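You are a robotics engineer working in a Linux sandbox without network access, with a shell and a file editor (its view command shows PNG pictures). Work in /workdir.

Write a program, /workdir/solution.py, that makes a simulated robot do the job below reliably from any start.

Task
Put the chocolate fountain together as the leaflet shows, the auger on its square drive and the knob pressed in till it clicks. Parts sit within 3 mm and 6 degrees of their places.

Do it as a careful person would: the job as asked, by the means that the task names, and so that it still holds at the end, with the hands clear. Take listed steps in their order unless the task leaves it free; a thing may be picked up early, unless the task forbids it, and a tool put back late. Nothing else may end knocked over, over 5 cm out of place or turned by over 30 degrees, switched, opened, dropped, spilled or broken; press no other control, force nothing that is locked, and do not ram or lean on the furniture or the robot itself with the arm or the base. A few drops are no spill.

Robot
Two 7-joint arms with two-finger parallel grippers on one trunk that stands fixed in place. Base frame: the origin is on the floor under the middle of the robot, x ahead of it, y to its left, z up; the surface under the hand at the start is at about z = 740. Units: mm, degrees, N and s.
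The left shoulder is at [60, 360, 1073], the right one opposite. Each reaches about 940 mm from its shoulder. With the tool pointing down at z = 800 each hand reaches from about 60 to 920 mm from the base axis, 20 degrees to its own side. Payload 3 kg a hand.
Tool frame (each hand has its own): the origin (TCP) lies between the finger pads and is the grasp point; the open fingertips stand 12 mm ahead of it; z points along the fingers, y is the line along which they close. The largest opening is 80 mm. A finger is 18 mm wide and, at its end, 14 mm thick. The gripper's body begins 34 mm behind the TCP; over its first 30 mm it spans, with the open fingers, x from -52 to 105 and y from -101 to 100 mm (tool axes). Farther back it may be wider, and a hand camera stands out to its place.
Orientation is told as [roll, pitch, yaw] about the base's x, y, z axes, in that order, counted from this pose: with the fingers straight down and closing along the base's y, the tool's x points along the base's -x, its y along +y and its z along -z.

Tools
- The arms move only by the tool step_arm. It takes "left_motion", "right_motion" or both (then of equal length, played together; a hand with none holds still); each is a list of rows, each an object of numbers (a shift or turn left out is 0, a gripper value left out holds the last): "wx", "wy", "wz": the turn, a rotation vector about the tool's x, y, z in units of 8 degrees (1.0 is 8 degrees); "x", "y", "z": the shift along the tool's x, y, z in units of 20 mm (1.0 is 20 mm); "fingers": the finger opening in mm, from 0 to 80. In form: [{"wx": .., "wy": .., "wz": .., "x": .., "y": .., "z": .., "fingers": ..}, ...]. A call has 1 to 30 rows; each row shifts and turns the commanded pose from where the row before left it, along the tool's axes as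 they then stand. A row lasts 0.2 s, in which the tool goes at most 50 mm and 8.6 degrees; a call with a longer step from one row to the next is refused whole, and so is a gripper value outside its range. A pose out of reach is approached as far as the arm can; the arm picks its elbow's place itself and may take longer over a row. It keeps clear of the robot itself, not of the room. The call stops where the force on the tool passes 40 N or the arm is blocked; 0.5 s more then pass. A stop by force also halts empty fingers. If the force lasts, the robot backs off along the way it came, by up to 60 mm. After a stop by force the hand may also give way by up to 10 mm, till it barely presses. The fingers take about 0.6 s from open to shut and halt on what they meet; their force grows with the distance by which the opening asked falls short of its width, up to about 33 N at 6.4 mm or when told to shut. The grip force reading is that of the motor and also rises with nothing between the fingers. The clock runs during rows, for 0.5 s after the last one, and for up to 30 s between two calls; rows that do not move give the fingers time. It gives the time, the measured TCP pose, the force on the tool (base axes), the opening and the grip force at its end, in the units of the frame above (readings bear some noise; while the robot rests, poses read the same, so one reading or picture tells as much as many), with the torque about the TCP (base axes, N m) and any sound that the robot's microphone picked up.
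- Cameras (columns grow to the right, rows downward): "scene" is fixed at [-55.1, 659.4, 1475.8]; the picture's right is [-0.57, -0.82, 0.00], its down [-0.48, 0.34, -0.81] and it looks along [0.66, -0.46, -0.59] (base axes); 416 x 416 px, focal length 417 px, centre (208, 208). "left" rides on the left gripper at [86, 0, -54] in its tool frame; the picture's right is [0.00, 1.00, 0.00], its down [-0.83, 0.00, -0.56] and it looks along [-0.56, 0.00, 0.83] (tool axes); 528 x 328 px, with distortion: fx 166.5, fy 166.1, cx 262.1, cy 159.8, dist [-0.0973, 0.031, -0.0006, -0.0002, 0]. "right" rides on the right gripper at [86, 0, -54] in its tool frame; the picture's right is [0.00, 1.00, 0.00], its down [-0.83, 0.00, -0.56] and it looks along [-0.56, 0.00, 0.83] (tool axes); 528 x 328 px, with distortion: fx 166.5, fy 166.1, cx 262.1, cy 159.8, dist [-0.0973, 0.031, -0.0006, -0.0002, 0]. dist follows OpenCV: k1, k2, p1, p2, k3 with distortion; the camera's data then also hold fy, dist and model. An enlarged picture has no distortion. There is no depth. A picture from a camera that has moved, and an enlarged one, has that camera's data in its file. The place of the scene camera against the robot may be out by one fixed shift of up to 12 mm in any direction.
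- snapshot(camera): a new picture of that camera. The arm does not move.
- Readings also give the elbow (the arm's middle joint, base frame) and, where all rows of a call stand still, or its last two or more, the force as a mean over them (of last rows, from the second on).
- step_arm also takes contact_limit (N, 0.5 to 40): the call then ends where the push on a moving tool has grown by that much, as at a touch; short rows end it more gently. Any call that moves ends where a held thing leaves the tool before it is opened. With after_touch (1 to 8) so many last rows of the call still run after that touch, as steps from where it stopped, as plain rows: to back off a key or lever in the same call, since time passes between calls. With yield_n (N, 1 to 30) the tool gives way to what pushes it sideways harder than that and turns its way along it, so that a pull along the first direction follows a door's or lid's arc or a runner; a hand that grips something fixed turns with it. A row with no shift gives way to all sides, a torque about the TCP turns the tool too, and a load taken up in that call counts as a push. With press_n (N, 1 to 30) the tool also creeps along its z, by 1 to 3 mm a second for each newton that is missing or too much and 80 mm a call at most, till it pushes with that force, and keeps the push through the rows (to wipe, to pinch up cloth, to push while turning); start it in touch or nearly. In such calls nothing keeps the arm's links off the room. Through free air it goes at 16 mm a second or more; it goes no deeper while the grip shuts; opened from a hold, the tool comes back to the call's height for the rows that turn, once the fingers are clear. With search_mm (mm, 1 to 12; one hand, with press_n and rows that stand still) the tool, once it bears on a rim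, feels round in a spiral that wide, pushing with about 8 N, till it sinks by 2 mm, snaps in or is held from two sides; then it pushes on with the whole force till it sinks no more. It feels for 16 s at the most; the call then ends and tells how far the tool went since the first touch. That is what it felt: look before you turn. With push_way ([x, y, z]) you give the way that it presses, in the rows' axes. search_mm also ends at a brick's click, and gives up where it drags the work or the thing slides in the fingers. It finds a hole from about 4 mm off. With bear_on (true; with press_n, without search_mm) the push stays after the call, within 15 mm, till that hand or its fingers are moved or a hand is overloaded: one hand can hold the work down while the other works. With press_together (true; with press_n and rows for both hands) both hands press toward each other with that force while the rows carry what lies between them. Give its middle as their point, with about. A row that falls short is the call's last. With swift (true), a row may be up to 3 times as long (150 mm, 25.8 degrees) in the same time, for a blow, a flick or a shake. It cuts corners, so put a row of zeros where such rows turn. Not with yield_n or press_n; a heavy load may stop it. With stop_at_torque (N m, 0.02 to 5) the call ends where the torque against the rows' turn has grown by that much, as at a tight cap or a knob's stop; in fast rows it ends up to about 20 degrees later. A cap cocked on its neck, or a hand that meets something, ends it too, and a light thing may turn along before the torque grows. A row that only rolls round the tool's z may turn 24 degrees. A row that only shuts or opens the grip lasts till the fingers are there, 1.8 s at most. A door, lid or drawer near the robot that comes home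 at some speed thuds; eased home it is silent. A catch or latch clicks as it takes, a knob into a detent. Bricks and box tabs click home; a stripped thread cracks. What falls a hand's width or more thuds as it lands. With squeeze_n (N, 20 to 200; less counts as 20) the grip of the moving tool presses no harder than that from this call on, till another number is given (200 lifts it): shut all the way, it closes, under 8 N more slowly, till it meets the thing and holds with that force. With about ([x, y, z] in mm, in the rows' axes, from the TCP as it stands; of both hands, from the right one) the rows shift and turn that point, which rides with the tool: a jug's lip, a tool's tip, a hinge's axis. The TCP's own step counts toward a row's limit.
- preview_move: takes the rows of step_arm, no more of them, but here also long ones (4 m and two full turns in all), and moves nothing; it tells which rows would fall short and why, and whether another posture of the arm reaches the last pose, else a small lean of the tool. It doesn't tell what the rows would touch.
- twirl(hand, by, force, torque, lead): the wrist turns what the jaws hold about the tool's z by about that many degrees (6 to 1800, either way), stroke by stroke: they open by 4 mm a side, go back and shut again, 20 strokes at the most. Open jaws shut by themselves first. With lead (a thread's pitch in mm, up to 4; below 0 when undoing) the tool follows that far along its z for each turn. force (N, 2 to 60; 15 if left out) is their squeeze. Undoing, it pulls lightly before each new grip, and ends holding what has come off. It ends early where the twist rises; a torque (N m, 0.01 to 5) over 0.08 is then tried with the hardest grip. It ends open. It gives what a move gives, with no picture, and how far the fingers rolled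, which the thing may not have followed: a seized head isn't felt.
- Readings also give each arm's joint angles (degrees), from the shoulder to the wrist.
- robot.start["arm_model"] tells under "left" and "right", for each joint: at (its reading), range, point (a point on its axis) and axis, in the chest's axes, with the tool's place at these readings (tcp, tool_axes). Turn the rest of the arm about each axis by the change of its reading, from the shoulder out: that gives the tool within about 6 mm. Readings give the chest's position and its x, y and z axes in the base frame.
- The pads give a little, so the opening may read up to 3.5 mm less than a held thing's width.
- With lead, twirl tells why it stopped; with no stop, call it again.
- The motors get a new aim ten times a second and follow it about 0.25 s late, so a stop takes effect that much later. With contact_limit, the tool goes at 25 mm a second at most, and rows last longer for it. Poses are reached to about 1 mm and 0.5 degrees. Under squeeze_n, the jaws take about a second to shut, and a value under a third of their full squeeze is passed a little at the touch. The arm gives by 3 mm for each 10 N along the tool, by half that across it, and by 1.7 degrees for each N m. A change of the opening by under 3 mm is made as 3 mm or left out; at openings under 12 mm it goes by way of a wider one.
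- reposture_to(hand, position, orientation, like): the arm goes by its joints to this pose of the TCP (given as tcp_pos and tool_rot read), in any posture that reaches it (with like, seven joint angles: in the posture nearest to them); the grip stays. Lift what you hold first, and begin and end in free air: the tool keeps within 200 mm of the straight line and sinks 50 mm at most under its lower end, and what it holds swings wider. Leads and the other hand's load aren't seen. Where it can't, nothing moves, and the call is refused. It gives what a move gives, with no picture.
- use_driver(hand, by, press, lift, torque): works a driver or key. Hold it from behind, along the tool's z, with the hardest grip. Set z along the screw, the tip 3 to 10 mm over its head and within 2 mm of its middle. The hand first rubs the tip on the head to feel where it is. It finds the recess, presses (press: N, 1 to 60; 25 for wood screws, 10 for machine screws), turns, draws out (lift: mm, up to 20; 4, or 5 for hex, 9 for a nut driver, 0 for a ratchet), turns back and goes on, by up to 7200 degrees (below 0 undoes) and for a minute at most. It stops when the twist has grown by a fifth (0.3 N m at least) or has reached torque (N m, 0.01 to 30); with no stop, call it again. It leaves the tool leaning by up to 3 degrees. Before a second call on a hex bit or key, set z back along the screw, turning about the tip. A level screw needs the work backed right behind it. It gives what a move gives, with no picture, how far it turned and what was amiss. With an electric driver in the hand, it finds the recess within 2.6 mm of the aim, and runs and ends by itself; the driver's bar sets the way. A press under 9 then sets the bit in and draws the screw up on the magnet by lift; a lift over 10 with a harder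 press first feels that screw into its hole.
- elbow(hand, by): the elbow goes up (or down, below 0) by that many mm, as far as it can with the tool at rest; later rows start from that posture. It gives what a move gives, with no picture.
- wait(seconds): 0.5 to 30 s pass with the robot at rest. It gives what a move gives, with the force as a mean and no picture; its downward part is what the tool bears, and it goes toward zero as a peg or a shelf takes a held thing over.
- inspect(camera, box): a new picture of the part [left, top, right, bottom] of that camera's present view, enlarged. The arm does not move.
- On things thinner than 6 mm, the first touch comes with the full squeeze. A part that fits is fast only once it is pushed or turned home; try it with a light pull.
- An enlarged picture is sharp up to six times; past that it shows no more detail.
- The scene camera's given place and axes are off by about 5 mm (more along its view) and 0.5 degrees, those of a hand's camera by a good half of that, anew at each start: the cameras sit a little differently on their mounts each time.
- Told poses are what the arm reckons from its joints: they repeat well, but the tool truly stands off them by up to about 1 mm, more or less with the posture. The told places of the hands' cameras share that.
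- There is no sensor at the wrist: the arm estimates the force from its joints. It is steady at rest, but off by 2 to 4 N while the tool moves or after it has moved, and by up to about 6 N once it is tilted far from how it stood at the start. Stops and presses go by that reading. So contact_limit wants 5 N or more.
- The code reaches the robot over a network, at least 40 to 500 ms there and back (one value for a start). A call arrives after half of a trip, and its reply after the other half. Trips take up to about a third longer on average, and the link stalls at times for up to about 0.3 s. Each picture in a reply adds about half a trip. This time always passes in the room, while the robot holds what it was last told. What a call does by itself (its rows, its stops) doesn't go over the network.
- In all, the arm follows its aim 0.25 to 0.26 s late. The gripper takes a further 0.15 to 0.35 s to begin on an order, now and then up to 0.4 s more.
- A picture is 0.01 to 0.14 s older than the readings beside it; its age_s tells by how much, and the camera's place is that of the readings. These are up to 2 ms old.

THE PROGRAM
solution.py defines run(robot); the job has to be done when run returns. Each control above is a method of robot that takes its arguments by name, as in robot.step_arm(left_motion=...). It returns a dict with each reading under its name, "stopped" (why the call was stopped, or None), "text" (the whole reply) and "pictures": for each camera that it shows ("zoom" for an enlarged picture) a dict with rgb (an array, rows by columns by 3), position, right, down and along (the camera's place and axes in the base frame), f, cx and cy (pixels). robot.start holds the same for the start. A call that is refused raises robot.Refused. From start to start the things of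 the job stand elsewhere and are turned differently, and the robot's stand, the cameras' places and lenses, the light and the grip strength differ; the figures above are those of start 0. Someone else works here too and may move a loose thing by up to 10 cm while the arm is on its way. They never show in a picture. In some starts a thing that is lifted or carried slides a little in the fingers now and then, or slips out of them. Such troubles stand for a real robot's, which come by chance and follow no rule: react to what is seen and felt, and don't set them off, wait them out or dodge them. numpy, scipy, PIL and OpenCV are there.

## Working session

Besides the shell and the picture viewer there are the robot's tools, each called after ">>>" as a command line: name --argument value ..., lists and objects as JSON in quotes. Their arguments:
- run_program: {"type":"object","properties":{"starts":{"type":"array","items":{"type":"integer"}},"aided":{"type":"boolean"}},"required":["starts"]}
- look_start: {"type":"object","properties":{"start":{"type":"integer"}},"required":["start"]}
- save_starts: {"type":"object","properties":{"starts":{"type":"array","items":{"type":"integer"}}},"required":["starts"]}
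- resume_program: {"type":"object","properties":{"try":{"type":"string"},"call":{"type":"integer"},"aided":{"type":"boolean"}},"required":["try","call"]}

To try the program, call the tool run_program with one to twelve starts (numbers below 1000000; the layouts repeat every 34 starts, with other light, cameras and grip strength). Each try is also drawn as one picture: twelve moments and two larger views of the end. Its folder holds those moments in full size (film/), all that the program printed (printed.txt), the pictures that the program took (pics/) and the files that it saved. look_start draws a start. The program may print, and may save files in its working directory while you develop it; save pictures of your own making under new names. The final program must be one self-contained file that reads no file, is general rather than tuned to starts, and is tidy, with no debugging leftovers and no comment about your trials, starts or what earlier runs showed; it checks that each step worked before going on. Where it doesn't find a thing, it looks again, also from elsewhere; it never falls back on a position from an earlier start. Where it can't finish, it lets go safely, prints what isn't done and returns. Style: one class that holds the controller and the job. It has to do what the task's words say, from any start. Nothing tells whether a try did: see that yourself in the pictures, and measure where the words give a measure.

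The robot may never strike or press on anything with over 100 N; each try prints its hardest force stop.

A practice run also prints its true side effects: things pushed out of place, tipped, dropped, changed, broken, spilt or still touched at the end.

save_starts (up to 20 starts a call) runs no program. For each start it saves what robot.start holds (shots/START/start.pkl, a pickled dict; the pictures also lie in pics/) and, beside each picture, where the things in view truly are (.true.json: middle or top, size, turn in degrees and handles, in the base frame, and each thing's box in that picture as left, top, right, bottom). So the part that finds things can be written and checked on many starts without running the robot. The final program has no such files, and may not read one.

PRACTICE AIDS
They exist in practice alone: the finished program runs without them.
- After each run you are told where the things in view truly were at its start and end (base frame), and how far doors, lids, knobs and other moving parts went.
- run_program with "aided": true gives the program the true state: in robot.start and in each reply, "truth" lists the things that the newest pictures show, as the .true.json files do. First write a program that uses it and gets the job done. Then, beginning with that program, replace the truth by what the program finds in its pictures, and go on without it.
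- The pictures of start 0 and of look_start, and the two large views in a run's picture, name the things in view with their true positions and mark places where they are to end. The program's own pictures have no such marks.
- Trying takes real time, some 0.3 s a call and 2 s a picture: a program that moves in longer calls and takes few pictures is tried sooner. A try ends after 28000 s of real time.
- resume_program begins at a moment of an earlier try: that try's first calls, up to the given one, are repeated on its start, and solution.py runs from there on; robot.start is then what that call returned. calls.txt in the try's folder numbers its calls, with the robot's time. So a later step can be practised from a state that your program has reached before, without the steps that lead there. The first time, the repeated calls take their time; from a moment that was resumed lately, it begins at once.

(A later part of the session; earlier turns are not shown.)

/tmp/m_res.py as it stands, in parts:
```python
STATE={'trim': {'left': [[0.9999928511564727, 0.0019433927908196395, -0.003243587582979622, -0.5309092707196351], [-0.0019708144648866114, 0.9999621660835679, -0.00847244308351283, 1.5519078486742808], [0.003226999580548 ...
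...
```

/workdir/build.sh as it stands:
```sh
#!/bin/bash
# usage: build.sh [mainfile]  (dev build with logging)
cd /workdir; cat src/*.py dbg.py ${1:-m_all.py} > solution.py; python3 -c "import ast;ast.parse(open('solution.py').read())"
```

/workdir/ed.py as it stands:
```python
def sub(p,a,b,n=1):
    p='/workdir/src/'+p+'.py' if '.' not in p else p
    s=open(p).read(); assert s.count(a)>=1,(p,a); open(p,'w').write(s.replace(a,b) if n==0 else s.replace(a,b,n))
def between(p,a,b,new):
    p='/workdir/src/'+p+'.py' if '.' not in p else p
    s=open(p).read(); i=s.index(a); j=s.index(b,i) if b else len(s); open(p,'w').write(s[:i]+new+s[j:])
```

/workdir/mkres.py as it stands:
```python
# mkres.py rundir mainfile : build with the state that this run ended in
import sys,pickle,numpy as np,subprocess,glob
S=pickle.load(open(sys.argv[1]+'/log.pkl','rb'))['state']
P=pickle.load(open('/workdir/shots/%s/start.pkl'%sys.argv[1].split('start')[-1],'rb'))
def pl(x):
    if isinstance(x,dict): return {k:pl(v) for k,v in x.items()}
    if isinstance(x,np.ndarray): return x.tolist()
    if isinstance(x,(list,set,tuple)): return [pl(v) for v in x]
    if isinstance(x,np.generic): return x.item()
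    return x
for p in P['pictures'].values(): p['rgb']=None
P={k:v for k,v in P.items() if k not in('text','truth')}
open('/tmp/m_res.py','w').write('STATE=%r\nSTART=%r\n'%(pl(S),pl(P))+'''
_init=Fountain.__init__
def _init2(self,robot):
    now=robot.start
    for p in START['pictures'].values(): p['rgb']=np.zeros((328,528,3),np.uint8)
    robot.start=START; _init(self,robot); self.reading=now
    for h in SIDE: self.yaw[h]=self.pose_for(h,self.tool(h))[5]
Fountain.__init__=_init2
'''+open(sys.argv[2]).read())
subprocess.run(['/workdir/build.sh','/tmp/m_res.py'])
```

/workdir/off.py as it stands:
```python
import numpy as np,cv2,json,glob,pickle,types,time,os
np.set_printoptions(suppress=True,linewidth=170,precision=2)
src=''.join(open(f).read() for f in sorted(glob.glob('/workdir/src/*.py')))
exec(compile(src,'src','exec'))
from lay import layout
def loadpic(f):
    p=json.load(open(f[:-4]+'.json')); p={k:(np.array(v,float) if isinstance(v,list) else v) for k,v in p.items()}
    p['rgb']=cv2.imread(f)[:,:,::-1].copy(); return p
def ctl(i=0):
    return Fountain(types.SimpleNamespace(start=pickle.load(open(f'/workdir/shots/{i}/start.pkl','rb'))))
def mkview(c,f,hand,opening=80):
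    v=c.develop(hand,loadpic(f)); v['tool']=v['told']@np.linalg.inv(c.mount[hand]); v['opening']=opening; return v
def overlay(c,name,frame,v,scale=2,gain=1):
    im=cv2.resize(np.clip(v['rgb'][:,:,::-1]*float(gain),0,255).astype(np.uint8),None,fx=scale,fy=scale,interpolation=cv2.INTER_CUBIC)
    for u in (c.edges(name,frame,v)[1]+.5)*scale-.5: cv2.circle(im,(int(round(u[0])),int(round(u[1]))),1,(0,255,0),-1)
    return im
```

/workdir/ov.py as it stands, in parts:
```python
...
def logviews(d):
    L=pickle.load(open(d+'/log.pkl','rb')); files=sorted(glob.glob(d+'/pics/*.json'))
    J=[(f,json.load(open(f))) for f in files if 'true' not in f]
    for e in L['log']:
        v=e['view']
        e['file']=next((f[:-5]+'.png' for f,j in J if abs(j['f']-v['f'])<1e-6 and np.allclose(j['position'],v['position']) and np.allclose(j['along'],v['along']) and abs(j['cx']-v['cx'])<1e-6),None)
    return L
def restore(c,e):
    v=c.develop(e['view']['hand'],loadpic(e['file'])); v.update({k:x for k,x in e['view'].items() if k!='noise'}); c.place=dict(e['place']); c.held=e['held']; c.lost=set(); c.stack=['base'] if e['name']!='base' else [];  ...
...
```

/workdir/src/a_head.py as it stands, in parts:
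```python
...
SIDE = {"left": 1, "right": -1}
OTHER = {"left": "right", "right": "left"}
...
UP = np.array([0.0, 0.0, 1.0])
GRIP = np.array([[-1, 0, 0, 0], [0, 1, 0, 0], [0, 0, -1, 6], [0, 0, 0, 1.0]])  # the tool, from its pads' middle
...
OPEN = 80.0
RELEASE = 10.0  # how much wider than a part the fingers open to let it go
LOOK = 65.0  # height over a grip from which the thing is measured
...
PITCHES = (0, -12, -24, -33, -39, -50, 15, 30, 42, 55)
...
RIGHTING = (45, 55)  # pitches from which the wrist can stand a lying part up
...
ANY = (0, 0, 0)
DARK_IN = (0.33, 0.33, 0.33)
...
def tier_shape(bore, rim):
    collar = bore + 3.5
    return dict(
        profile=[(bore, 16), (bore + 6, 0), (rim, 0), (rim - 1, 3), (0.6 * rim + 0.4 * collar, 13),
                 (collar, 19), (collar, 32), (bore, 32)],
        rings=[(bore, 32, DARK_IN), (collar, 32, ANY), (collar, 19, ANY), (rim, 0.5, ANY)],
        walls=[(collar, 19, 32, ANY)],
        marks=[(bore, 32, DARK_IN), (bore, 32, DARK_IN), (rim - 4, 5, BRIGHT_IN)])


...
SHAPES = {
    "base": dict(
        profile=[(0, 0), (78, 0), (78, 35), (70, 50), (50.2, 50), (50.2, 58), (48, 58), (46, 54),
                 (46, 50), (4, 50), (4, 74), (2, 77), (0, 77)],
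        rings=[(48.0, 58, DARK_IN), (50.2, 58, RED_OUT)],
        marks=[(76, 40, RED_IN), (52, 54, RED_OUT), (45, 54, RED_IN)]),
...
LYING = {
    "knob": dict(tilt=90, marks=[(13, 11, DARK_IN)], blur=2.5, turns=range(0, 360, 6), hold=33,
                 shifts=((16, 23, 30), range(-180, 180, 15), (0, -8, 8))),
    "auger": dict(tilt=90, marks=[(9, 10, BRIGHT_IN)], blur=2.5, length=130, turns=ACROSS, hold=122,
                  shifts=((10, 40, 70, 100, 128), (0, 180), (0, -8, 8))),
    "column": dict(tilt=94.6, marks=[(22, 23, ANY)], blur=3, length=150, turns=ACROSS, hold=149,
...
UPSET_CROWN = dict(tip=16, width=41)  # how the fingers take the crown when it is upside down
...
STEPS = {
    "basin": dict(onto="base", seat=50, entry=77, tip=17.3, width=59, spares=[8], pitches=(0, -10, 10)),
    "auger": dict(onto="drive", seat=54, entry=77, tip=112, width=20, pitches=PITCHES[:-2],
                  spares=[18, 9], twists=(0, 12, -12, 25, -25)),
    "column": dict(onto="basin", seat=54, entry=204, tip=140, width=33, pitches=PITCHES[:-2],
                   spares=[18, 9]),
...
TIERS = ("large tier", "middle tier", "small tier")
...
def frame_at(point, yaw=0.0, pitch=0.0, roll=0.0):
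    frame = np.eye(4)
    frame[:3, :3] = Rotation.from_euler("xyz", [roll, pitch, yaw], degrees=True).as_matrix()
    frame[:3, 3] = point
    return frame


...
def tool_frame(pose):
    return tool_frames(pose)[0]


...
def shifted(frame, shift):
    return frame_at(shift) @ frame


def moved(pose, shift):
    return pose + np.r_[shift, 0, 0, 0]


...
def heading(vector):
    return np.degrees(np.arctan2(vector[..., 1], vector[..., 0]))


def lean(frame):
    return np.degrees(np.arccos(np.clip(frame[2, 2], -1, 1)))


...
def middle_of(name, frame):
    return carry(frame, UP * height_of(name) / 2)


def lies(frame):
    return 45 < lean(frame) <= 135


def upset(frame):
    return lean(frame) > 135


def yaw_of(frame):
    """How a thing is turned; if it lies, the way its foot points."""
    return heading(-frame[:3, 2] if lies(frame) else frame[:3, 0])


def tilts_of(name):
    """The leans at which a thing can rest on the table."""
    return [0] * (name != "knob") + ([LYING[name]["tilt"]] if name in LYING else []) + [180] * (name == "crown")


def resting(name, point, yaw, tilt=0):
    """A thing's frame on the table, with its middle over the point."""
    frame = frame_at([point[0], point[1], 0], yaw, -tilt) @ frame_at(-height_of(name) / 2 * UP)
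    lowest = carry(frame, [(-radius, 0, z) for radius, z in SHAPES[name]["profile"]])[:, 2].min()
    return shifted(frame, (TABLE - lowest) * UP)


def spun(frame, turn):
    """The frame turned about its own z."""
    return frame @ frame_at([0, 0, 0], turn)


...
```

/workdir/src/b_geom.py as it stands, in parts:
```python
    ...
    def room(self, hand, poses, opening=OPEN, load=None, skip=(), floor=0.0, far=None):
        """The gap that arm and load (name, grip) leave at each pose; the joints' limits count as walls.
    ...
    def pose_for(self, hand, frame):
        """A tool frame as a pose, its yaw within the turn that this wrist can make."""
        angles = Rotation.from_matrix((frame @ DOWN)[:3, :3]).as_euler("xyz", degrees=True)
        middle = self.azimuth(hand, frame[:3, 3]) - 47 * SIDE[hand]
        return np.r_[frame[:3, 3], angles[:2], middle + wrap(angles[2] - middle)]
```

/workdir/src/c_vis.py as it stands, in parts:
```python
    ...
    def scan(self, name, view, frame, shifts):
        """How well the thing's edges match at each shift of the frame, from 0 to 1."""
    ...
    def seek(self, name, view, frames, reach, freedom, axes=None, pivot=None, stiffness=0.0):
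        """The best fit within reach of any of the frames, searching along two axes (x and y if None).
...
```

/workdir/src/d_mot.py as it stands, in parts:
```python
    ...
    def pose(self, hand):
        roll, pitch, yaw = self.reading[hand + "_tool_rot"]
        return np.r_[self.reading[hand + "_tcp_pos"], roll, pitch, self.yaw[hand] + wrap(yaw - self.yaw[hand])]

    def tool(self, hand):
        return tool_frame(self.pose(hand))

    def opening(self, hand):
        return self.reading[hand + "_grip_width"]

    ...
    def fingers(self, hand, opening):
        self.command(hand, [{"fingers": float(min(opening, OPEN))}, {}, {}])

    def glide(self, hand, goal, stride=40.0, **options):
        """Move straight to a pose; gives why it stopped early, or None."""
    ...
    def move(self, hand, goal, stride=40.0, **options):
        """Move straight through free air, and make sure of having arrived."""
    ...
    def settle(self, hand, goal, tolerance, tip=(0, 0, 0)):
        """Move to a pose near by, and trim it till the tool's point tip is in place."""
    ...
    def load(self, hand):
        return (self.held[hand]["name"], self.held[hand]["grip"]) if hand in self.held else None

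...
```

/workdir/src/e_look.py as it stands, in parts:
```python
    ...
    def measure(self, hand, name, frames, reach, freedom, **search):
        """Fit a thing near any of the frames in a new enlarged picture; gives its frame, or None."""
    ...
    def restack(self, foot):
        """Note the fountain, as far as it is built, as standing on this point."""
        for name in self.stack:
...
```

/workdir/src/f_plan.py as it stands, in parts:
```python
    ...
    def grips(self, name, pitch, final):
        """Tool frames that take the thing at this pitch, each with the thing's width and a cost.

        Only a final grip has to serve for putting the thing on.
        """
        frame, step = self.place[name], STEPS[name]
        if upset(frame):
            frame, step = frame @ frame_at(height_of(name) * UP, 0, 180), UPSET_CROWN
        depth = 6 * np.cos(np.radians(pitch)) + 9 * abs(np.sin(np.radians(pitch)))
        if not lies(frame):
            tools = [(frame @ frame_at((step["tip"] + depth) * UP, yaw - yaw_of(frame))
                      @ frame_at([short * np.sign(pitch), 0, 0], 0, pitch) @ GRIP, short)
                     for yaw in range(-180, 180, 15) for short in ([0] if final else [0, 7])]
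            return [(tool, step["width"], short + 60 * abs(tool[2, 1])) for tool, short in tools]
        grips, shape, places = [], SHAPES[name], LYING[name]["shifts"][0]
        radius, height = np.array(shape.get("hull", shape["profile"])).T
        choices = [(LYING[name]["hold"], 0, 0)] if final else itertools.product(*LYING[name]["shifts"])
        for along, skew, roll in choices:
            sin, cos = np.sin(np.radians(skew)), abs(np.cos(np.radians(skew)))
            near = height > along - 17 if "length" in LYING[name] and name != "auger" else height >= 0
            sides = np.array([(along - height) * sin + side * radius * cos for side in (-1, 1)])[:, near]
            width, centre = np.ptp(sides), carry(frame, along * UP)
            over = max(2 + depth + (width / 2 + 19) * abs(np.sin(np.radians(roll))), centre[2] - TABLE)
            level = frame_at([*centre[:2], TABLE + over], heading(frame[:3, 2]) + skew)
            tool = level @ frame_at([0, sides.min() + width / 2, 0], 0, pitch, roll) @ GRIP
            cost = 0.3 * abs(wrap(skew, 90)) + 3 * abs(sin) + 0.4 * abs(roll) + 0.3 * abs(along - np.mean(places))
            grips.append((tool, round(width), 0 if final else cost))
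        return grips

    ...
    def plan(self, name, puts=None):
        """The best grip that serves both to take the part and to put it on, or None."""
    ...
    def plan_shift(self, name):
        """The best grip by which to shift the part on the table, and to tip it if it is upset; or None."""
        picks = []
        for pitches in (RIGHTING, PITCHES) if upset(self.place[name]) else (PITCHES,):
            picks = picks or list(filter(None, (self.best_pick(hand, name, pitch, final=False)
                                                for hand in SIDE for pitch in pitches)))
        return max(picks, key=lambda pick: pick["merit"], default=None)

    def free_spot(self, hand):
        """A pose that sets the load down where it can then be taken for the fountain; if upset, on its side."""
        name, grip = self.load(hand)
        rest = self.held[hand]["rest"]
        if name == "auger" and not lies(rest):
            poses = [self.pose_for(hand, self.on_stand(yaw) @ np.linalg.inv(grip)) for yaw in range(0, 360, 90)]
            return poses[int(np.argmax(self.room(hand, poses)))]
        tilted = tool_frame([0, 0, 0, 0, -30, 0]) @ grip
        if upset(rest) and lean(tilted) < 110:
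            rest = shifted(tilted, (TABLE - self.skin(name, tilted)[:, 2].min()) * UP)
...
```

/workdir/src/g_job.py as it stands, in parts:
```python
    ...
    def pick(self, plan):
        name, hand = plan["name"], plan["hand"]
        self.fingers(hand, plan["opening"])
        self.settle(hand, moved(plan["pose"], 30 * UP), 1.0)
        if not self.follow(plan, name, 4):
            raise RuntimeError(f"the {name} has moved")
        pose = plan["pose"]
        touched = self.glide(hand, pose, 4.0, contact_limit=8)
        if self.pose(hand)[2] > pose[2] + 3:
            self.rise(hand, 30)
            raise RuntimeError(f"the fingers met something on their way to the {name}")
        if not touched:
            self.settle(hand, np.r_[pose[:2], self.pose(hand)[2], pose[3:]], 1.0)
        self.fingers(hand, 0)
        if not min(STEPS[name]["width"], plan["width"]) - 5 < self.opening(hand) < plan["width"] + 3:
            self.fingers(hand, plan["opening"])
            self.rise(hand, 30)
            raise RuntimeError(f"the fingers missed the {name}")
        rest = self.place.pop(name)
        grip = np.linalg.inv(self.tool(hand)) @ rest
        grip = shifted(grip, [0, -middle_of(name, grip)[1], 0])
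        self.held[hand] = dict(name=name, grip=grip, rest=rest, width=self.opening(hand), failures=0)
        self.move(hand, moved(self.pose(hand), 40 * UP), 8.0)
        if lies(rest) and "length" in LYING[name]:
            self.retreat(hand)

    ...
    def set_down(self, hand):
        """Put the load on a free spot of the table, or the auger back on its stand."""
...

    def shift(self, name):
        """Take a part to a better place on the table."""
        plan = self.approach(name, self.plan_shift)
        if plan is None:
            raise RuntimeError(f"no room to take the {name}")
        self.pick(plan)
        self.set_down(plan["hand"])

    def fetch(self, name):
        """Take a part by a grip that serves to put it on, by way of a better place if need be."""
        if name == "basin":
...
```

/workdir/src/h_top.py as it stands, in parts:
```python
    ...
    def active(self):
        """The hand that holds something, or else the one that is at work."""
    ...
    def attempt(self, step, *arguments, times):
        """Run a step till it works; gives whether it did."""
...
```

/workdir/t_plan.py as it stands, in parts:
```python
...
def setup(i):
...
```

```bash
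cd /workdir; cat > t_inv.py <<'E'
from t_refit import *
import sys
def run(d,name,cent,ns,bore,rim):
    L=logviews(d); c=ctl(0); F=resting(name,cent,0,180); ims=[]
    for e in L['log']:
        if e['n'] in ns and e['name']==name:
            ns=[n for n in ns if n!=e['n']]
            v=restore(c,e); c.place={}
            # best height of rings of given radius, after centring on the rim
            SHAPES['x']=dict(profile=[(0,100),(1,100),(1,101)],rings=[(rim,0.3,ANY),(rim-3,0,ANY)])
            G,q=c.seek('x',v,[F],6,[3,3,.01,.01,.01,.01]); out=[]
            for r,zs in ((bore,np.arange(10,24,.5)),(bore+.5,np.arange(10,24,.5))):
                sc=[]
                for z in zs:
                    SHAPES['x']['rings']=[(r,z,ANY)]; sc.append(c.scan('x',v,G,np.zeros((1,3)))[0])
                out.append((r,zs[np.argmax(sc)],round(max(sc),2)))
            rs=np.arange(rim-6,rim+2,.25); sc=[]
            for r in rs:
                SHAPES['x']['rings']=[(r,0,ANY)]; sc.append(c.scan('x',v,G,np.zeros((1,3)))[0])
            print(e['n'],round(q,2),G[:3,3],out,[(rs[i],round(sc[i],2)) for i in range(1,len(rs)-1) if sc[i]>sc[i-1] and sc[i]>sc[i+1] and sc[i]>.2])
run('runs/029_start115','small tier',[595,-302],[216,236,246,266,276,279],17,44)
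for d in ('runs/022_start22','runs/022_start23'):
    L=logviews(d); E=[e for e in L['log'] if e['name']=='large tier' and e['truth'] and e['truth']['tilt']>150 and np.linalg.norm(e['F'][:2,3]-e['truth']['centre'][:2])<15]
    print(d,E[0]['truth'],[e['n'] for e in E][:12])
    if E[0]['truth']['tilt']==180: run(d,'large tier',E[0]['truth']['centre'],[e['n'] for e in E][:8],23,68)
E
python3 t_inv.py
```

```text
216 0.69 [ 594.3  -302.16  772.  ] [(17, np.float64(14.5), np.float32(0.8)), (17.5, np.float64(18.0), np.float32(0.84))] [(np.float64(38.25), np.float32(0.52)), (np.float64(41.5), np.float32(0.79)), (np.float64(44.0), np.float32(0.83))]
236 0.68 [ 594.07 -302.41  772.  ] [(17, np.float64(17.5), np.float32(0.83)), (17.5, np.float64(17.5), np.float32(0.86))] [(np.float64(41.5), np.float32(0.81)), (np.float64(44.0), np.float32(0.84))]
246 0.71 [ 594.63 -301.67  772.  ] [(17, np.float64(17.5), np.float32(0.83)), (17.5, np.float64(18.0), np.float32(0.85))] [(np.float64(38.75), np.float32(0.49)), (np.float64(41.75), np.float32(0.61)), (np.float64(44.0), np.float32(0.76))]
266 0.75 [ 593.93 -301.54  772.  ] [(17, np.float64(11.5), np.float32(0.88)), (17.5, np.float64(22.5), np.float32(0.88))] [(np.float64(41.5), np.float32(0.81)), (np.float64(44.0), np.float32(0.86))]
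276 0.66 [ 594.94 -301.96  772.  ] [(17, np.float64(17.5), np.float32(0.65)), (17.5, np.float64(18.0), np.float32(0.77))] [(np.float64(40.0), np.float32(0.26)), (np.float64(41.75), np.float32(0.62)), (np.float64(44.25), np.float32(0.64))]
279 0.71 [ 594.31 -302.12  772.  ] [(17, np.float64(16.5), np.float32(0.75)), (17.5, np.float64(18.0), np.float32(0.84))] [(np.float64(38.25), np.float32(0.49)), (np.float64(41.5), np.float32(0.73)), (np.float64(44.0), np.float32(0.8)), (np.float64(45.5), np.float32(0.21))]
runs/022_start22 {'name': 'large fountain tier', 'centre': [617.0, -182.0, 756.0], 'size': [136.0, 136.0, 32.0], 'yaw': 84.0, 'tilt': 180, 'foot_top_z': [740.0, 772.0], 'n': 152} [152, 158, 163, 170, 178, 181, 185, 194, 199, 203, 206, 212]
152 0.62 [ 615.82 -182.13  772.  ] [(23, np.float64(15.0), np.float32(0.83)), (23.5, np.float64(15.5), np.float32(0.86))] [(np.float64(64.75), np.float32(0.42)), (np.float64(65.75), np.float32(0.41)), (np.float64(68.0), np.float32(0.57))]
158 0.83 [ 615.72 -180.2   772.  ] [(23, np.float64(15.5), np.float32(0.83)), (23.5, np.float64(17.0), np.float32(0.83))] [(np.float64(65.0), np.float32(0.54)), (np.float64(66.0), np.float32(0.5)), (np.float64(68.0), np.float32(0.74))]
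163 0.85 [ 614.92 -180.56  772.  ] [(23, np.float64(16.5), np.float32(0.8)), (23.5, np.float64(16.5), np.float32(0.78))] [(np.float64(64.75), np.float32(0.77)), (np.float64(68.0), np.float32(0.68))]
170 0.92 [ 615.25 -180.73  772.  ] [(23, np.float64(17.0), np.float32(0.81)), (23.5, np.float64(18.0), np.float32(0.82))] [(np.float64(65.0), np.float32(0.68)), (np.float64(68.0), np.float32(0.79))]
178 0.8 [ 615.59 -180.65  772.  ] [(23, np.float64(16.5), np.float32(0.85)), (23.5, np.float64(17.0), np.float32(0.86))] [(np.float64(65.0), np.float32(0.65)), (np.float64(68.0), np.float32(0.82))]
181 0.59 [ 615.64 -181.22  772.  ] [(23, np.float64(17.0), np.float32(0.8)), (23.5, np.float64(17.5), np.float32(0.85))] [(np.float64(64.0), np.float32(0.41)), (np.float64(65.75), np.float32(0.49)), (np.float64(68.0), np.float32(0.58))]
185 0.51 [ 616.28 -183.33  772.  ] [(23, np.float64(17.0), np.float32(0.8)), (23.5, np.float64(17.5), np.float32(0.84))] [(np.float64(63.75), np.float32(0.42)), (np.float64(64.75), np.float32(0.45)), (np.float64(65.5), np.float32(0.47)), (np.float64(67.75), np.float32(0.49))]
194 0.58 [ 615.92 -179.95  772.  ] [(23, np.float64(16.5), np.float32(0.88)), (23.5, np.float64(16.5), np.float32(0.88))] [(np.float64(63.5), np.float32(0.25)), (np.float64(64.75), np.float32(0.39)), (np.float64(65.25), np.float32(0.35)), (np.float64(67.75), np.float32(0.61)), (np.float64(68.25), np.float32(0.6))]
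runs/022_start23 {'name': 'large fountain tier', 'centre': [647.0, -205.0, 763.0], 'size': [136.0, 136.0, 32.0], 'yaw': -18.0, 'tilt': 164, 'foot_top_z': [721.0, 805.0], 'n': 216} [216, 222, 225, 234, 240, 244, 249, 273, 276, 285, 292, 296]
```

```bash
cd /workdir; grep -n 'UPSET_CROWN\|upset(' src/*.py; grep -n 'def push_off' src/*.py; cp -r src /tmp/src_031
```

```text
src/a_head.py:127:UPSET_CROWN = dict(tip=16, width=41)  # how the fingers take the crown when it is upside down
src/a_head.py:219:def upset(frame):
src/f_plan.py:9:        if upset(frame):
src/f_plan.py:10:            frame, step = frame @ frame_at(height_of(name) * UP, 0, 180), UPSET_CROWN
src/f_plan.py:75:        if upset(self.place[name]):
src/f_plan.py:90:        for pitches in (RIGHTING, PITCHES) if upset(self.place[name]) else (PITCHES,):
src/f_plan.py:103:        if upset(rest) and lean(tilted) < 110:
src/h_top.py:1:    def push_off(self, hand, name):
```

```bash
cd /workdir; python3 - <<'E'
from ed import *
sub('a_head','''        profile=[(bore, 16), (bore + 6, 0), (rim, 0),''','''        profile=[(bore, 17.5), (bore + 18, 0), (rim, 0),''')
sub('a_head','''        walls=[(collar, 19, 32, ANY)],
''','''        under=[(rim - 2.7, 0, ANY), (bore + 0.3, 17.5, DARK_IN)], walls=[(collar, 19, 32, ANY)],
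''')
sub('a_head','''UPSET_CROWN = dict(tip=16, width=41)  # how the fingers take the crown when it is upside down
''','''
# Parts upside down. A tier is taken from its bore to its rim, so far aside from its middle and so
# rolled. pitches: those to try first, and the next.
UPSET = {
    "crown": dict(tip=16, width=41, pitches=(RIGHTING, PITCHES)),
    "large tier": dict(tip=10, width=47, aside=44, roll=10, pitches=([15], [0, 24])),
    "middle tier": dict(tip=9.5, width=39, aside=36.5, roll=10, pitches=([15], [0, 24])),
    "small tier": dict(tip=9, width=31, aside=29, roll=10, pitches=([15], [0, 24])),
}
''')
sub('a_head','''[180] * (name == "crown")''','''[180] * (name in UPSET)''')
sub('f_plan','''0, 180), UPSET_CROWN''','''0, 180), UPSET[name]''')
between('f_plan','''            tools = [(frame @ frame_at((step["tip"]''','''            return [(tool, step["width"]''','''            aside, roll = step.get("aside", 0), step.get("roll", 0)
            tools = [(frame @ frame_at((step["tip"] + depth) * UP, yaw - yaw_of(frame))
                      @ frame_at([short * np.sign(pitch), aside, 0], 0, pitch, roll) @ GRIP, short)
                     for yaw in range(-180, 180, 15) for short in ([0] if final or aside else [0, 7])]
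''')
sub('f_plan','''for pitches in (RIGHTING, PITCHES) if upset(self.place[name]) else (PITCHES,):''','''for pitches in UPSET[name]["pitches"] if upset(self.place[name]) else [PITCHES]:''')
sub('f_plan','''and to tip it if it is upset; or None''','''and to turn it over if it is upset; or None''')
sub('f_plan','''        if upset(rest) and lean(tilted) < 110:''','''        if name == "crown" and upset(rest) and lean(tilted) < 110:''')
sub('f_plan','''can then be taken for the fountain; if upset, on its side."""''','''can then be taken for the fountain; an upset crown on its side."""''')
sub('g_job','''        grip = shifted(grip, [0, -middle_of(name, grip)[1], 0])
''','''        if not (name in TIERS and upset(rest)):
            grip = shifted(grip, [0, -middle_of(name, grip)[1], 0])
''')
sub('g_job','''    def shift(self, name):
        """Take a part to a better place on the table."""
''','''    def hand_over(self, hand):
        """Turn an upset tier on its edge, and take it by its collar with the other hand."""
        other, (name, grip) = OTHER[hand], self.load(hand)
        collar = frame_at((STEPS[name]["tip"] + 10) * UP, 0, 30) @ GRIP

        def taking(tier, back):
            return self.pose_for(other, spun(tier, heading(tier[2, :3])) @ shifted(collar, back * UP))

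        def merit(pose):
            theirs = [taking(tool_frame(pose) @ grip, back) for back in (0, LOOK)]
            gap = min(self.room(hand, pose, load=(name, grip))[0], self.room(other, theirs).min())
            return min(gap, 30) + np.linalg.norm(pose[:2] - self.place["base"][:2, 3]) / 40 - pose[2] / 15

        spots = itertools.product((480, 560, 640), (-160, 0, 160), (920, 980, 1040, 1100), (-70, -90, -110))
        self.travel(hand, max((np.array([x, y, z, 0, -75, yaw * SIDE[hand]], float) for x, y, z, yaw in spots),
                              key=merit))
        frame = self.tool(hand) @ grip
        self.travel(other, taking(frame, LOOK))
        self.fingers(other, STEPS[name]["width"] + RELEASE + 2)
        for back in (30, 20):
            frames = [frame @ frame_at([0, 0, 0], 0, *tilt) for tilt in itertools.product((-12, 0, 12), repeat=2)]
            frame = self.measure(other, name, frames, 10, [5, 5, 5, 8, 8, 0.01], axes=frame[:3, :2].T)
            if frame is None:
                raise RuntimeError(f"can't make out the {name} in the {hand} hand")
            self.settle(other, taking(frame, back), 1.0)
        touched = self.glide(other, taking(frame, 0), 4.0, contact_limit=8)
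        if not touched:
            self.fingers(other, 0)
        if abs(self.opening(other) - STEPS[name]["width"]) > 5:
            self.fingers(other, STEPS[name]["width"] + RELEASE + 2)
            self.move(other, taking(frame, LOOK), 15.0)
            self.fingers(other, OPEN)
            raise RuntimeError(f"the {other} hand missed the {name}")
        self.held[other] = dict(name=name, grip=np.linalg.inv(self.tool(other)) @ frame,
                                rest=resting(name, frame[:3, 3], 0), width=self.opening(other), failures=0)
        self.fingers(hand, self.held.pop(hand)["width"] + RELEASE + 2)
        self.move(hand, moved(self.pose(hand), -LOOK * frame[:3, 2]), 15.0)
        self.fingers(hand, OPEN)

    def shift(self, name):
        """Take a part to a better place on the table."""
''')
sub('g_job','''        self.pick(plan)
        self.set_down(plan["hand"])
''','''        self.pick(plan)
        if name in TIERS and upset(self.held[plan["hand"]]["rest"]):
            self.hand_over(plan["hand"])
        self.set_down(self.active())
''')
E
cat src/*.py | awk 'length>120{print FNR": "$0}'
cat > t_ho.py <<'E'
from t_plan import *
class Stop(Exception): pass
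for i in range(0,24,2):
  c=setup(i)
  for n in ('basin','auger','column'): c.stack.append(n)
  c.restack(c.place['base'][:3,3]); out=[]
  for n in TIERS:
    if n not in c.place: continue
    c.place[n]=resting(n,c.place[n][:3,3],0,180); c.fallen={n}
    p=c.plan_shift(n)
    if p is None: out.append(n[:3]+' NONE')
    else:
        h=p['hand']; rest=c.place.pop(n); c.held={h:dict(name=n,grip=p['grip'],rest=rest,width=30,failures=0)}; got=[]
        def travel(hand,goal):
            got.append((hand,goal,c.room(hand,goal)[0])); c.reading=dict(c.reading); c.reading[hand+'_tcp_pos']=goal[:3]; c.reading[hand+'_tool_rot']=goal[3:]; c.yaw[hand]=goal[5]
            if len(got)==2: raise Stop
        c.travel=travel
        try: c.hand_over(h)
        except Stop: pass
        out.append(f"{n[:3]} {h[0]} p{p['pose'][4]:.0f} m{p['merit']:.0f} {got[0][1].round().astype(int)} g{got[0][2]:.0f} {got[1][1][3:].round().astype(int)} g{got[1][2]:.0f}"); c.held={}
    c.stack.append(n); c.restack(c.place['base'][:3,3])
  print(i,' | '.join(o for o in out))
E
OMP_NUM_THREADS=1 timeout 500 python3 t_ho.py | tr -s ' '
```

```text
0 lar l p15 m13 [ 480 -160 920 0 -75 -70] g62 [ 0 -60 100] g60 | mid r p15 m12 [ 480 -160 920 0 -75 110] g49 [ 0 -60 -80] g30 | sma r p15 m13 [ 480 -160 920 0 -75 110] g62 [ 0 -60 -80] g36
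2 lar r p15 m12 [ 640 -160 920 0 -75 90] g53 [ 0 -60 -100] g42 | mid r p15 m6 [ 640 -160 920 0 -75 90] g53 [ 0 -60 -100] g42 | sma r p15 m13 [ 640 -160 920 0 -75 90] g62 [ 0 -60 -100] g39
4 lar r p15 m13 [ 640 -160 920 0 -75 90] g62 [ 0 -60 -100] g43 | mid r p24 m-3 [ 640 -160 920 0 -75 90] g62 [ 0 -51 -99] g41 | sma r p15 m13 [ 640 -160 920 0 -75 90] g62 [ 0 -60 -100] g28
6 lar r p15 m13 [480 160 920 0 -75 70] g62 [ 0 -60 -120] g75 | mid r p15 m3 [480 160 920 0 -75 70] g62 [ 0 -60 -120] g75 | sma r p15 m14 [480 160 920 0 -75 70] g62 [ 0 -60 -120] g75
8 lar r p15 m12 [ 640 -160 920 0 -75 90] g43 [ 0 -60 -100] g28 | mid r p15 m10 [ 640 -160 980 0 -75 90] g42 [ 0 -60 -100] g39 | sma r p15 m12 [ 640 -160 980 0 -75 90] g81 [ 0 -60 -100] g35
10 lar r p15 m13 [480 160 920 0 -75 70] g62 [ 0 -60 -120] g75 | mid r p15 m2 [480 160 920 0 -75 70] g62 [ 0 -60 -120] g75 | sma r p15 m13 [480 160 920 0 -75 70] g62 [ 0 -60 -120] g75
12 lar l p15 m14 [ 640 -160 920 0 -75 -70] g60 [ 0 -60 100] g75 | mid l p15 m1 [ 640 -160 920 0 -75 -70] g60 [ 0 -60 100] g75 | sma r p15 m13 [ 640 -160 920 0 -75 90] g62 [ 0 -60 -100] g42
14 lar r p15 m13 [480 160 920 0 -75 70] g61 [ 0 -60 -120] g75 | mid r p15 m-20 [480 160 920 0 -75 70] g61 [ 0 -60 -120] g75 | sma r p15 m13 [480 160 920 0 -75 70] g58 [ 0 -60 -120] g75
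16 lar l p15 m13 [ 480 -160 920 0 -75 -70] g62 [ 0 -60 100] g75 | mid r p24 m-15 [ 480 -160 920 0 -75 70] g54 [ 0 -51 -119] g42 | sma r p15 m10 [ 480 -160 920 0 -75 70] g62 [ 0 -60 -120] g44
18 lar r p15 m13 [480 160 920 0 -75 70] g62 [ 0 -60 -120] g75 | mid r p15 m10 [480 160 920 0 -75 70] g62 [ 0 -60 -120] g75 | sma r p15 m14 [480 160 920 0 -75 70] g62 [ 0 -60 -120] g75
20 lar r p15 m13 [480 160 920 0 -75 70] g61 [ 0 -60 -120] g75 | mid r p15 m-12 [480 160 920 0 -75 70] g61 [ 0 -60 -120] g75 | sma r p15 m13 [480 160 920 0 -75 70] g61 [ 0 -60 -120] g75
22 lar r p15 m11 [480 160 920 0 -75 70] g62 [ 0 -60 -120] g75 | mid NONE | sma r p15 m13 [480 160 920 0 -75 70] g62 [ 0 -60 -120] g75
```

```bash
cd /workdir; cat > /tmp/m_r.py <<'E'
def _main(c):
    c.trim={h:np.array(v) for h,v in STATE['trim'].items()}; c.place={n:np.array(v) for n,v in STATE['place'].items()}
    c.calibrated=set(SIDE); c.turned=STATE['turned']; c.stack=list(STATE['stack']); c.restack(c.place['base'][:3,3])
    n='small tier'; c.lost={n}; c.fallen={n}; c.place[n]=resting(n,[623,-270],0)
    print(c.attempt(c.fit,n,times=2))
E
python3 mkres.py runs/029_start115 /tmp/m_r.py
```

```text
(no output)
```

>>> resume_program --try "029_start115" --call 213 --aided true

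```text
start 115: the program ran to its end; ended at 341 s after 4 calls; force stops 0; side effects: none; picture: runs/032_start115/film.png
truly, at the start (base frame, mm): fountain base middle [581.0, -47.0, 778.0], turned 180.0 degrees; fountain basin middle [643.0, 255.0, 757.0], turned -156.0 degrees; auger middle [772.0, 51.0, 837.0], turned -56.0 degrees; fountain column middle [858.0, -73.0, 824.0], turned -58.0 degrees; large fountain tier middle [693.0, -231.0, 756.0], turned 70.0 degrees; middle fountain tier middle [894.0, -441.0, 756.0], turned -44.0 degrees; small fountain tier middle [601.0, -444.0, 756.0], turned 153.0 degrees; fountain crown middle [793.0, 437.0, 753.0], turned 110.0 degrees; crown knob middle [671.0, 81.0, 751.0], turned -53.0 degrees; auger stand middle [772.0, 51.0, 761.0], turned -56.0 degrees; knob stand middle [815.0, 295.0, 750.0], turned -90.0 degrees; leaflet middle [996.0, 220.0, 873.0], turned -91.0 degrees
truly, at the end (base frame, mm): fountain base middle [581.0, -47.0, 778.0], turned 180.0 degrees; fountain basin middle [581.0, -47.0, 807.0], turned 174.0 degrees; auger middle [581.0, -47.0, 869.0], turned -90.0 degrees; fountain column middle [582.0, -47.0, 878.0], turned 0.0 degrees; large fountain tier middle [581.0, -46.0, 850.0], turned 93.0 degrees; middle fountain tier middle [581.0, -46.0, 888.0], turned 61.0 degrees; small fountain tier middle [595.0, -302.0, 756.0], turned 22.0 degrees; fountain crown middle [793.0, 437.0, 753.0], turned 110.0 degrees; crown knob middle [671.0, 81.0, 751.0], turned -53.0 degrees
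me, 35 if tilt and "length" in LYING[name] else 16
                                            ~~~~~^^^^^^
KeyError: 'small tier'

clock 340 calls 4 cpu 2 stack 6 click False
```

```bash
cd /workdir; python3 - <<'E'
from ed import *
sub('e_look','''35 if tilt and "length" in LYING[name] else 16''','''35 if lies(frame) and "length" in LYING[name] else 16''')
E
python3 mkres.py runs/029_start115 /tmp/m_r.py
```

```text
(no output)
```

>>> resume_program --try "029_start115" --call 213 --aided true

```text
start 115: the program ran to its end; ended at 374 s after 26 calls; force stops 0; side effects: none; picture: runs/033_start115/film.png
truly, at the start (base frame, mm): fountain base middle [581.0, -47.0, 778.0], turned 180.0 degrees; fountain basin middle [643.0, 255.0, 757.0], turned -156.0 degrees; auger middle [772.0, 51.0, 837.0], turned -56.0 degrees; fountain column middle [858.0, -73.0, 824.0], turned -58.0 degrees; large fountain tier middle [693.0, -231.0, 756.0], turned 70.0 degrees; middle fountain tier middle [894.0, -441.0, 756.0], turned -44.0 degrees; small fountain tier middle [601.0, -444.0, 756.0], turned 153.0 degrees; fountain crown middle [793.0, 437.0, 753.0], turned 110.0 degrees; crown knob middle [671.0, 81.0, 751.0], turned -53.0 degrees; auger stand middle [772.0, 51.0, 761.0], turned -56.0 degrees; knob stand middle [815.0, 295.0, 750.0], turned -90.0 degrees; leaflet middle [996.0, 220.0, 873.0], turned -91.0 degrees
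truly, at the end (base frame, mm): 
Trouble: the fingers missed the small tier
Trouble: the fingers missed the small tier
False
clock 374 calls 26 cpu 5 stack 6 click False
```

```bash
cd /workdir; cut -c1-190 runs/033_start115/log.txt | grep -v 'seek [lm]'; python3 ov.py runs/033_start115 3 0.9 'small tier'
```

```text
>> fit small tier
   #1 t340 r n2 [ 623.1 -269.8 1061.2] [ 0.  14.8 10.9] F [ 0.3  0.6 -2.3] w 79.7 J [ -8  14  18 100  -4  82   1] dE [  4 -19   0]  
  #3 seek small tier r q0.49 [ 602.2 -304.2  734.8] lean 17.9 yaw 0.5 d [ 6.2 -3.  -5.2] truth d[ 3.2  0.7 -5.9] yaw 22.0 tilt 180 0.6s
  #4 seek small tier r q0.00 [551.9 -69.2 744.9] lean 24.0 yaw 0.0 d [21.9 -2.   4.9] truth d[-49.7 232.8   3.5] yaw 22.0 tilt 180 0.4s
  #5 seek small tier r q0.90 [ 594.4 -302.2  773.1] lean 179.7 yaw 66.6 d [-3.6  0.9  1.1] truth d[-0.7 -0.3  1.1] yaw 22.0 tilt 180 0.7s
  #5 seek small tier r q0.90 [ 594.3 -302.2  773.4] lean 179.7 yaw 47.8 d [-0.   0.   0.2] truth d[-0.7 -0.3  1.4] yaw 22.0 tilt 180 0.2s
>> survey
>> park left
   #6 t345 r n7 [ 589.  -275.3  828.1] [ 9.8 15.3 15.1] F [-0.1  0.  -0.2] w 79.7 J [-10  29  17 117  -1  52  -7] dE [  4 -40  -3]  
  #7 seek small tier r q0.83 [ 594.1 -302.2  773. ] lean 179.9 yaw 174.3 d [-0.3  0.1  1. ] truth d[-0.9 -0.2  1. ] yaw 22.0 tilt 180 0.2s
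PLAN small tier right [ 588.3 -274.8  762.8   10.    15.    15. ] merit 13 gap 24 31
>> pick
   #8 t348 r n3 [ 588.9 -275.2  828.3] [ 9.8 15.3 15.1] F [-0.1  0.  -0.1] w 48.7 J [-10  29  17 117  -1  52  -7] dE [  5 -40  -2]  
   #9 t349 r n4 [ 587.9 -274.1  793.1] [ 9.9 14.8 15.2] F [-0.6 -0.5 -1.4] w 48.7 J [ -9  33  16 117  -2  48  -6] dE [  4 -43  -3]  
  #10 seek small tier r q0.81 [ 594.1 -302.   773.1] lean 179.9 yaw -179.9 d [0.  0.2 1.1] truth d[-0.8 -0.   1.1] yaw 22.0 tilt 180 0.2s
   #11 t352 r n9 [ 588.6 -275.4  763. ] [10.2 14.9 14.9] F [ 0.8  0.5 -0.5] w 48.7 J [ -8  37  15 116  -2  45  -6] dE [  4 -47  -3] {'contact_limit': 8} 
   #12 t354 r n3 [ 589.2 -275.3  763.3] [10.  14.7 14.8] F [ 0.1 -0.8  1.1] w 10.9 J [ -8  37  15 116  -2  45  -6] dE [  4 -46  -3]  
   #13 t356 r n3 [ 588.9 -275.   763. ] [10.5 14.8 14.9] F [-0.1  0.6 -1. ] w 49.0 J [ -8  37  16 116  -2  45  -7] dE [  5 -48  -4]  
   #14 t357 r n3 [ 588.6 -274.5  792.3] [10.3 15.1 14.8] F [ 0.3 -0.2 -1. ] w 49.0 J [ -9  33  16 116  -1  48  -7] dE [  4 -44  -3]  
!! pick the fingers missed the small tier
>> fit small tier
>> park left
   #15 t359 r n6 [ 575.5 -281.6  828.3] [ 9.7 14.9 44.7] F [ 0.   0.1 -1.1] w 49.0 J [ -9  28  18 119 -11  53 -27] dE [  6 -42  -3]  
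  #16 seek small tier r q0.90 [ 590.2 -308.5  772.8] lean 179.7 yaw -136.2 d [-4.  -6.5  0.8] truth d[-0.7 -0.5  0.8] yaw 56.0 tilt 180 0.2s
>> park left
   #17 t361 r n2 [ 571.3 -287.4  827.7] [10.3 14.8 45.3] F [ 0.6  0.7 -0.9] w 49.0 J [-10  27  18 120 -11  53 -28] dE [  6 -41  -3]  
  #18 seek small tier r q0.88 [ 590.3 -308.8  772.7] lean 179.9 yaw -70.7 d [ 0.  -0.3  0.7] truth d[-0.8 -0.7  0.7] yaw 56.0 tilt 180 0.2s
PLAN small tier right [ 571.6 -287.9  762.8   10.    15.    45. ] merit 12 gap 24 31
>> pick
   #19 t362 r n3 [ 571.5 -287.4  827.8] [10.2 14.8 45.3] F [ 0.6  0.6 -0.9] w 49.0 J [-10  27  18 120 -11  53 -28] dE [  6 -41  -3]  
   #20 t364 r n4 [ 571.3 -288.3  792.2] [10.1 15.3 44.9] F [ 0.6 -0.1 -2.3] w 49.0 J [-10  32  18 119 -14  50 -26] dE [  6 -49  -4]  
  #21 seek small tier r q0.80 [ 590.4 -308.6  772.8] lean 179.9 yaw -107.9 d [0.1 0.1 0.8] truth d[-0.6 -0.6  0.8] yaw 56.0 tilt 180 0.2s
   #22 t367 r n9 [ 571.9 -288.1  763.1] [ 9.9 14.8 44.8] F [-0.6  0.8 -1.1] w 49.0 J [ -9  36  17 118 -15  47 -25] dE [  7 -51  -5] {'contact_limit': 8} 
   #23 t369 r n3 [ 573.2 -287.7  767.5] [ 9.1 14.7 44.9] F [ 0.5 -1.3  6.8] w 10.8 J [ -9  35  17 118 -16  47 -24] dE [  6 -50  -5]  
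   #24 t371 r n3 [ 573.4 -287.6  768. ] [ 9.1 14.7 44.9] F [-0.8  0.8 -1.1] w 48.6 J [ -9  35  17 118 -16  47 -24] dE [  6 -50  -5]  
   #25 t373 r n3 [ 572.4 -288.   792.9] [ 9.8 15.  45.1] F [ 0.3  0.6 -1. ] w 48.6 J [-10  32  18 119 -14  50 -26] dE [  7 -48  -4]  
   #26 t374 r n2 [ 572.8 -287.4  797.8] [ 9.1 14.7 44.9] F [ 0.6  0.8 -1.7] w 48.6 J [-10  31  18 119 -14  49 -25] dE [  6 -47  -4]  
!! pick the fingers missed the small tier
```

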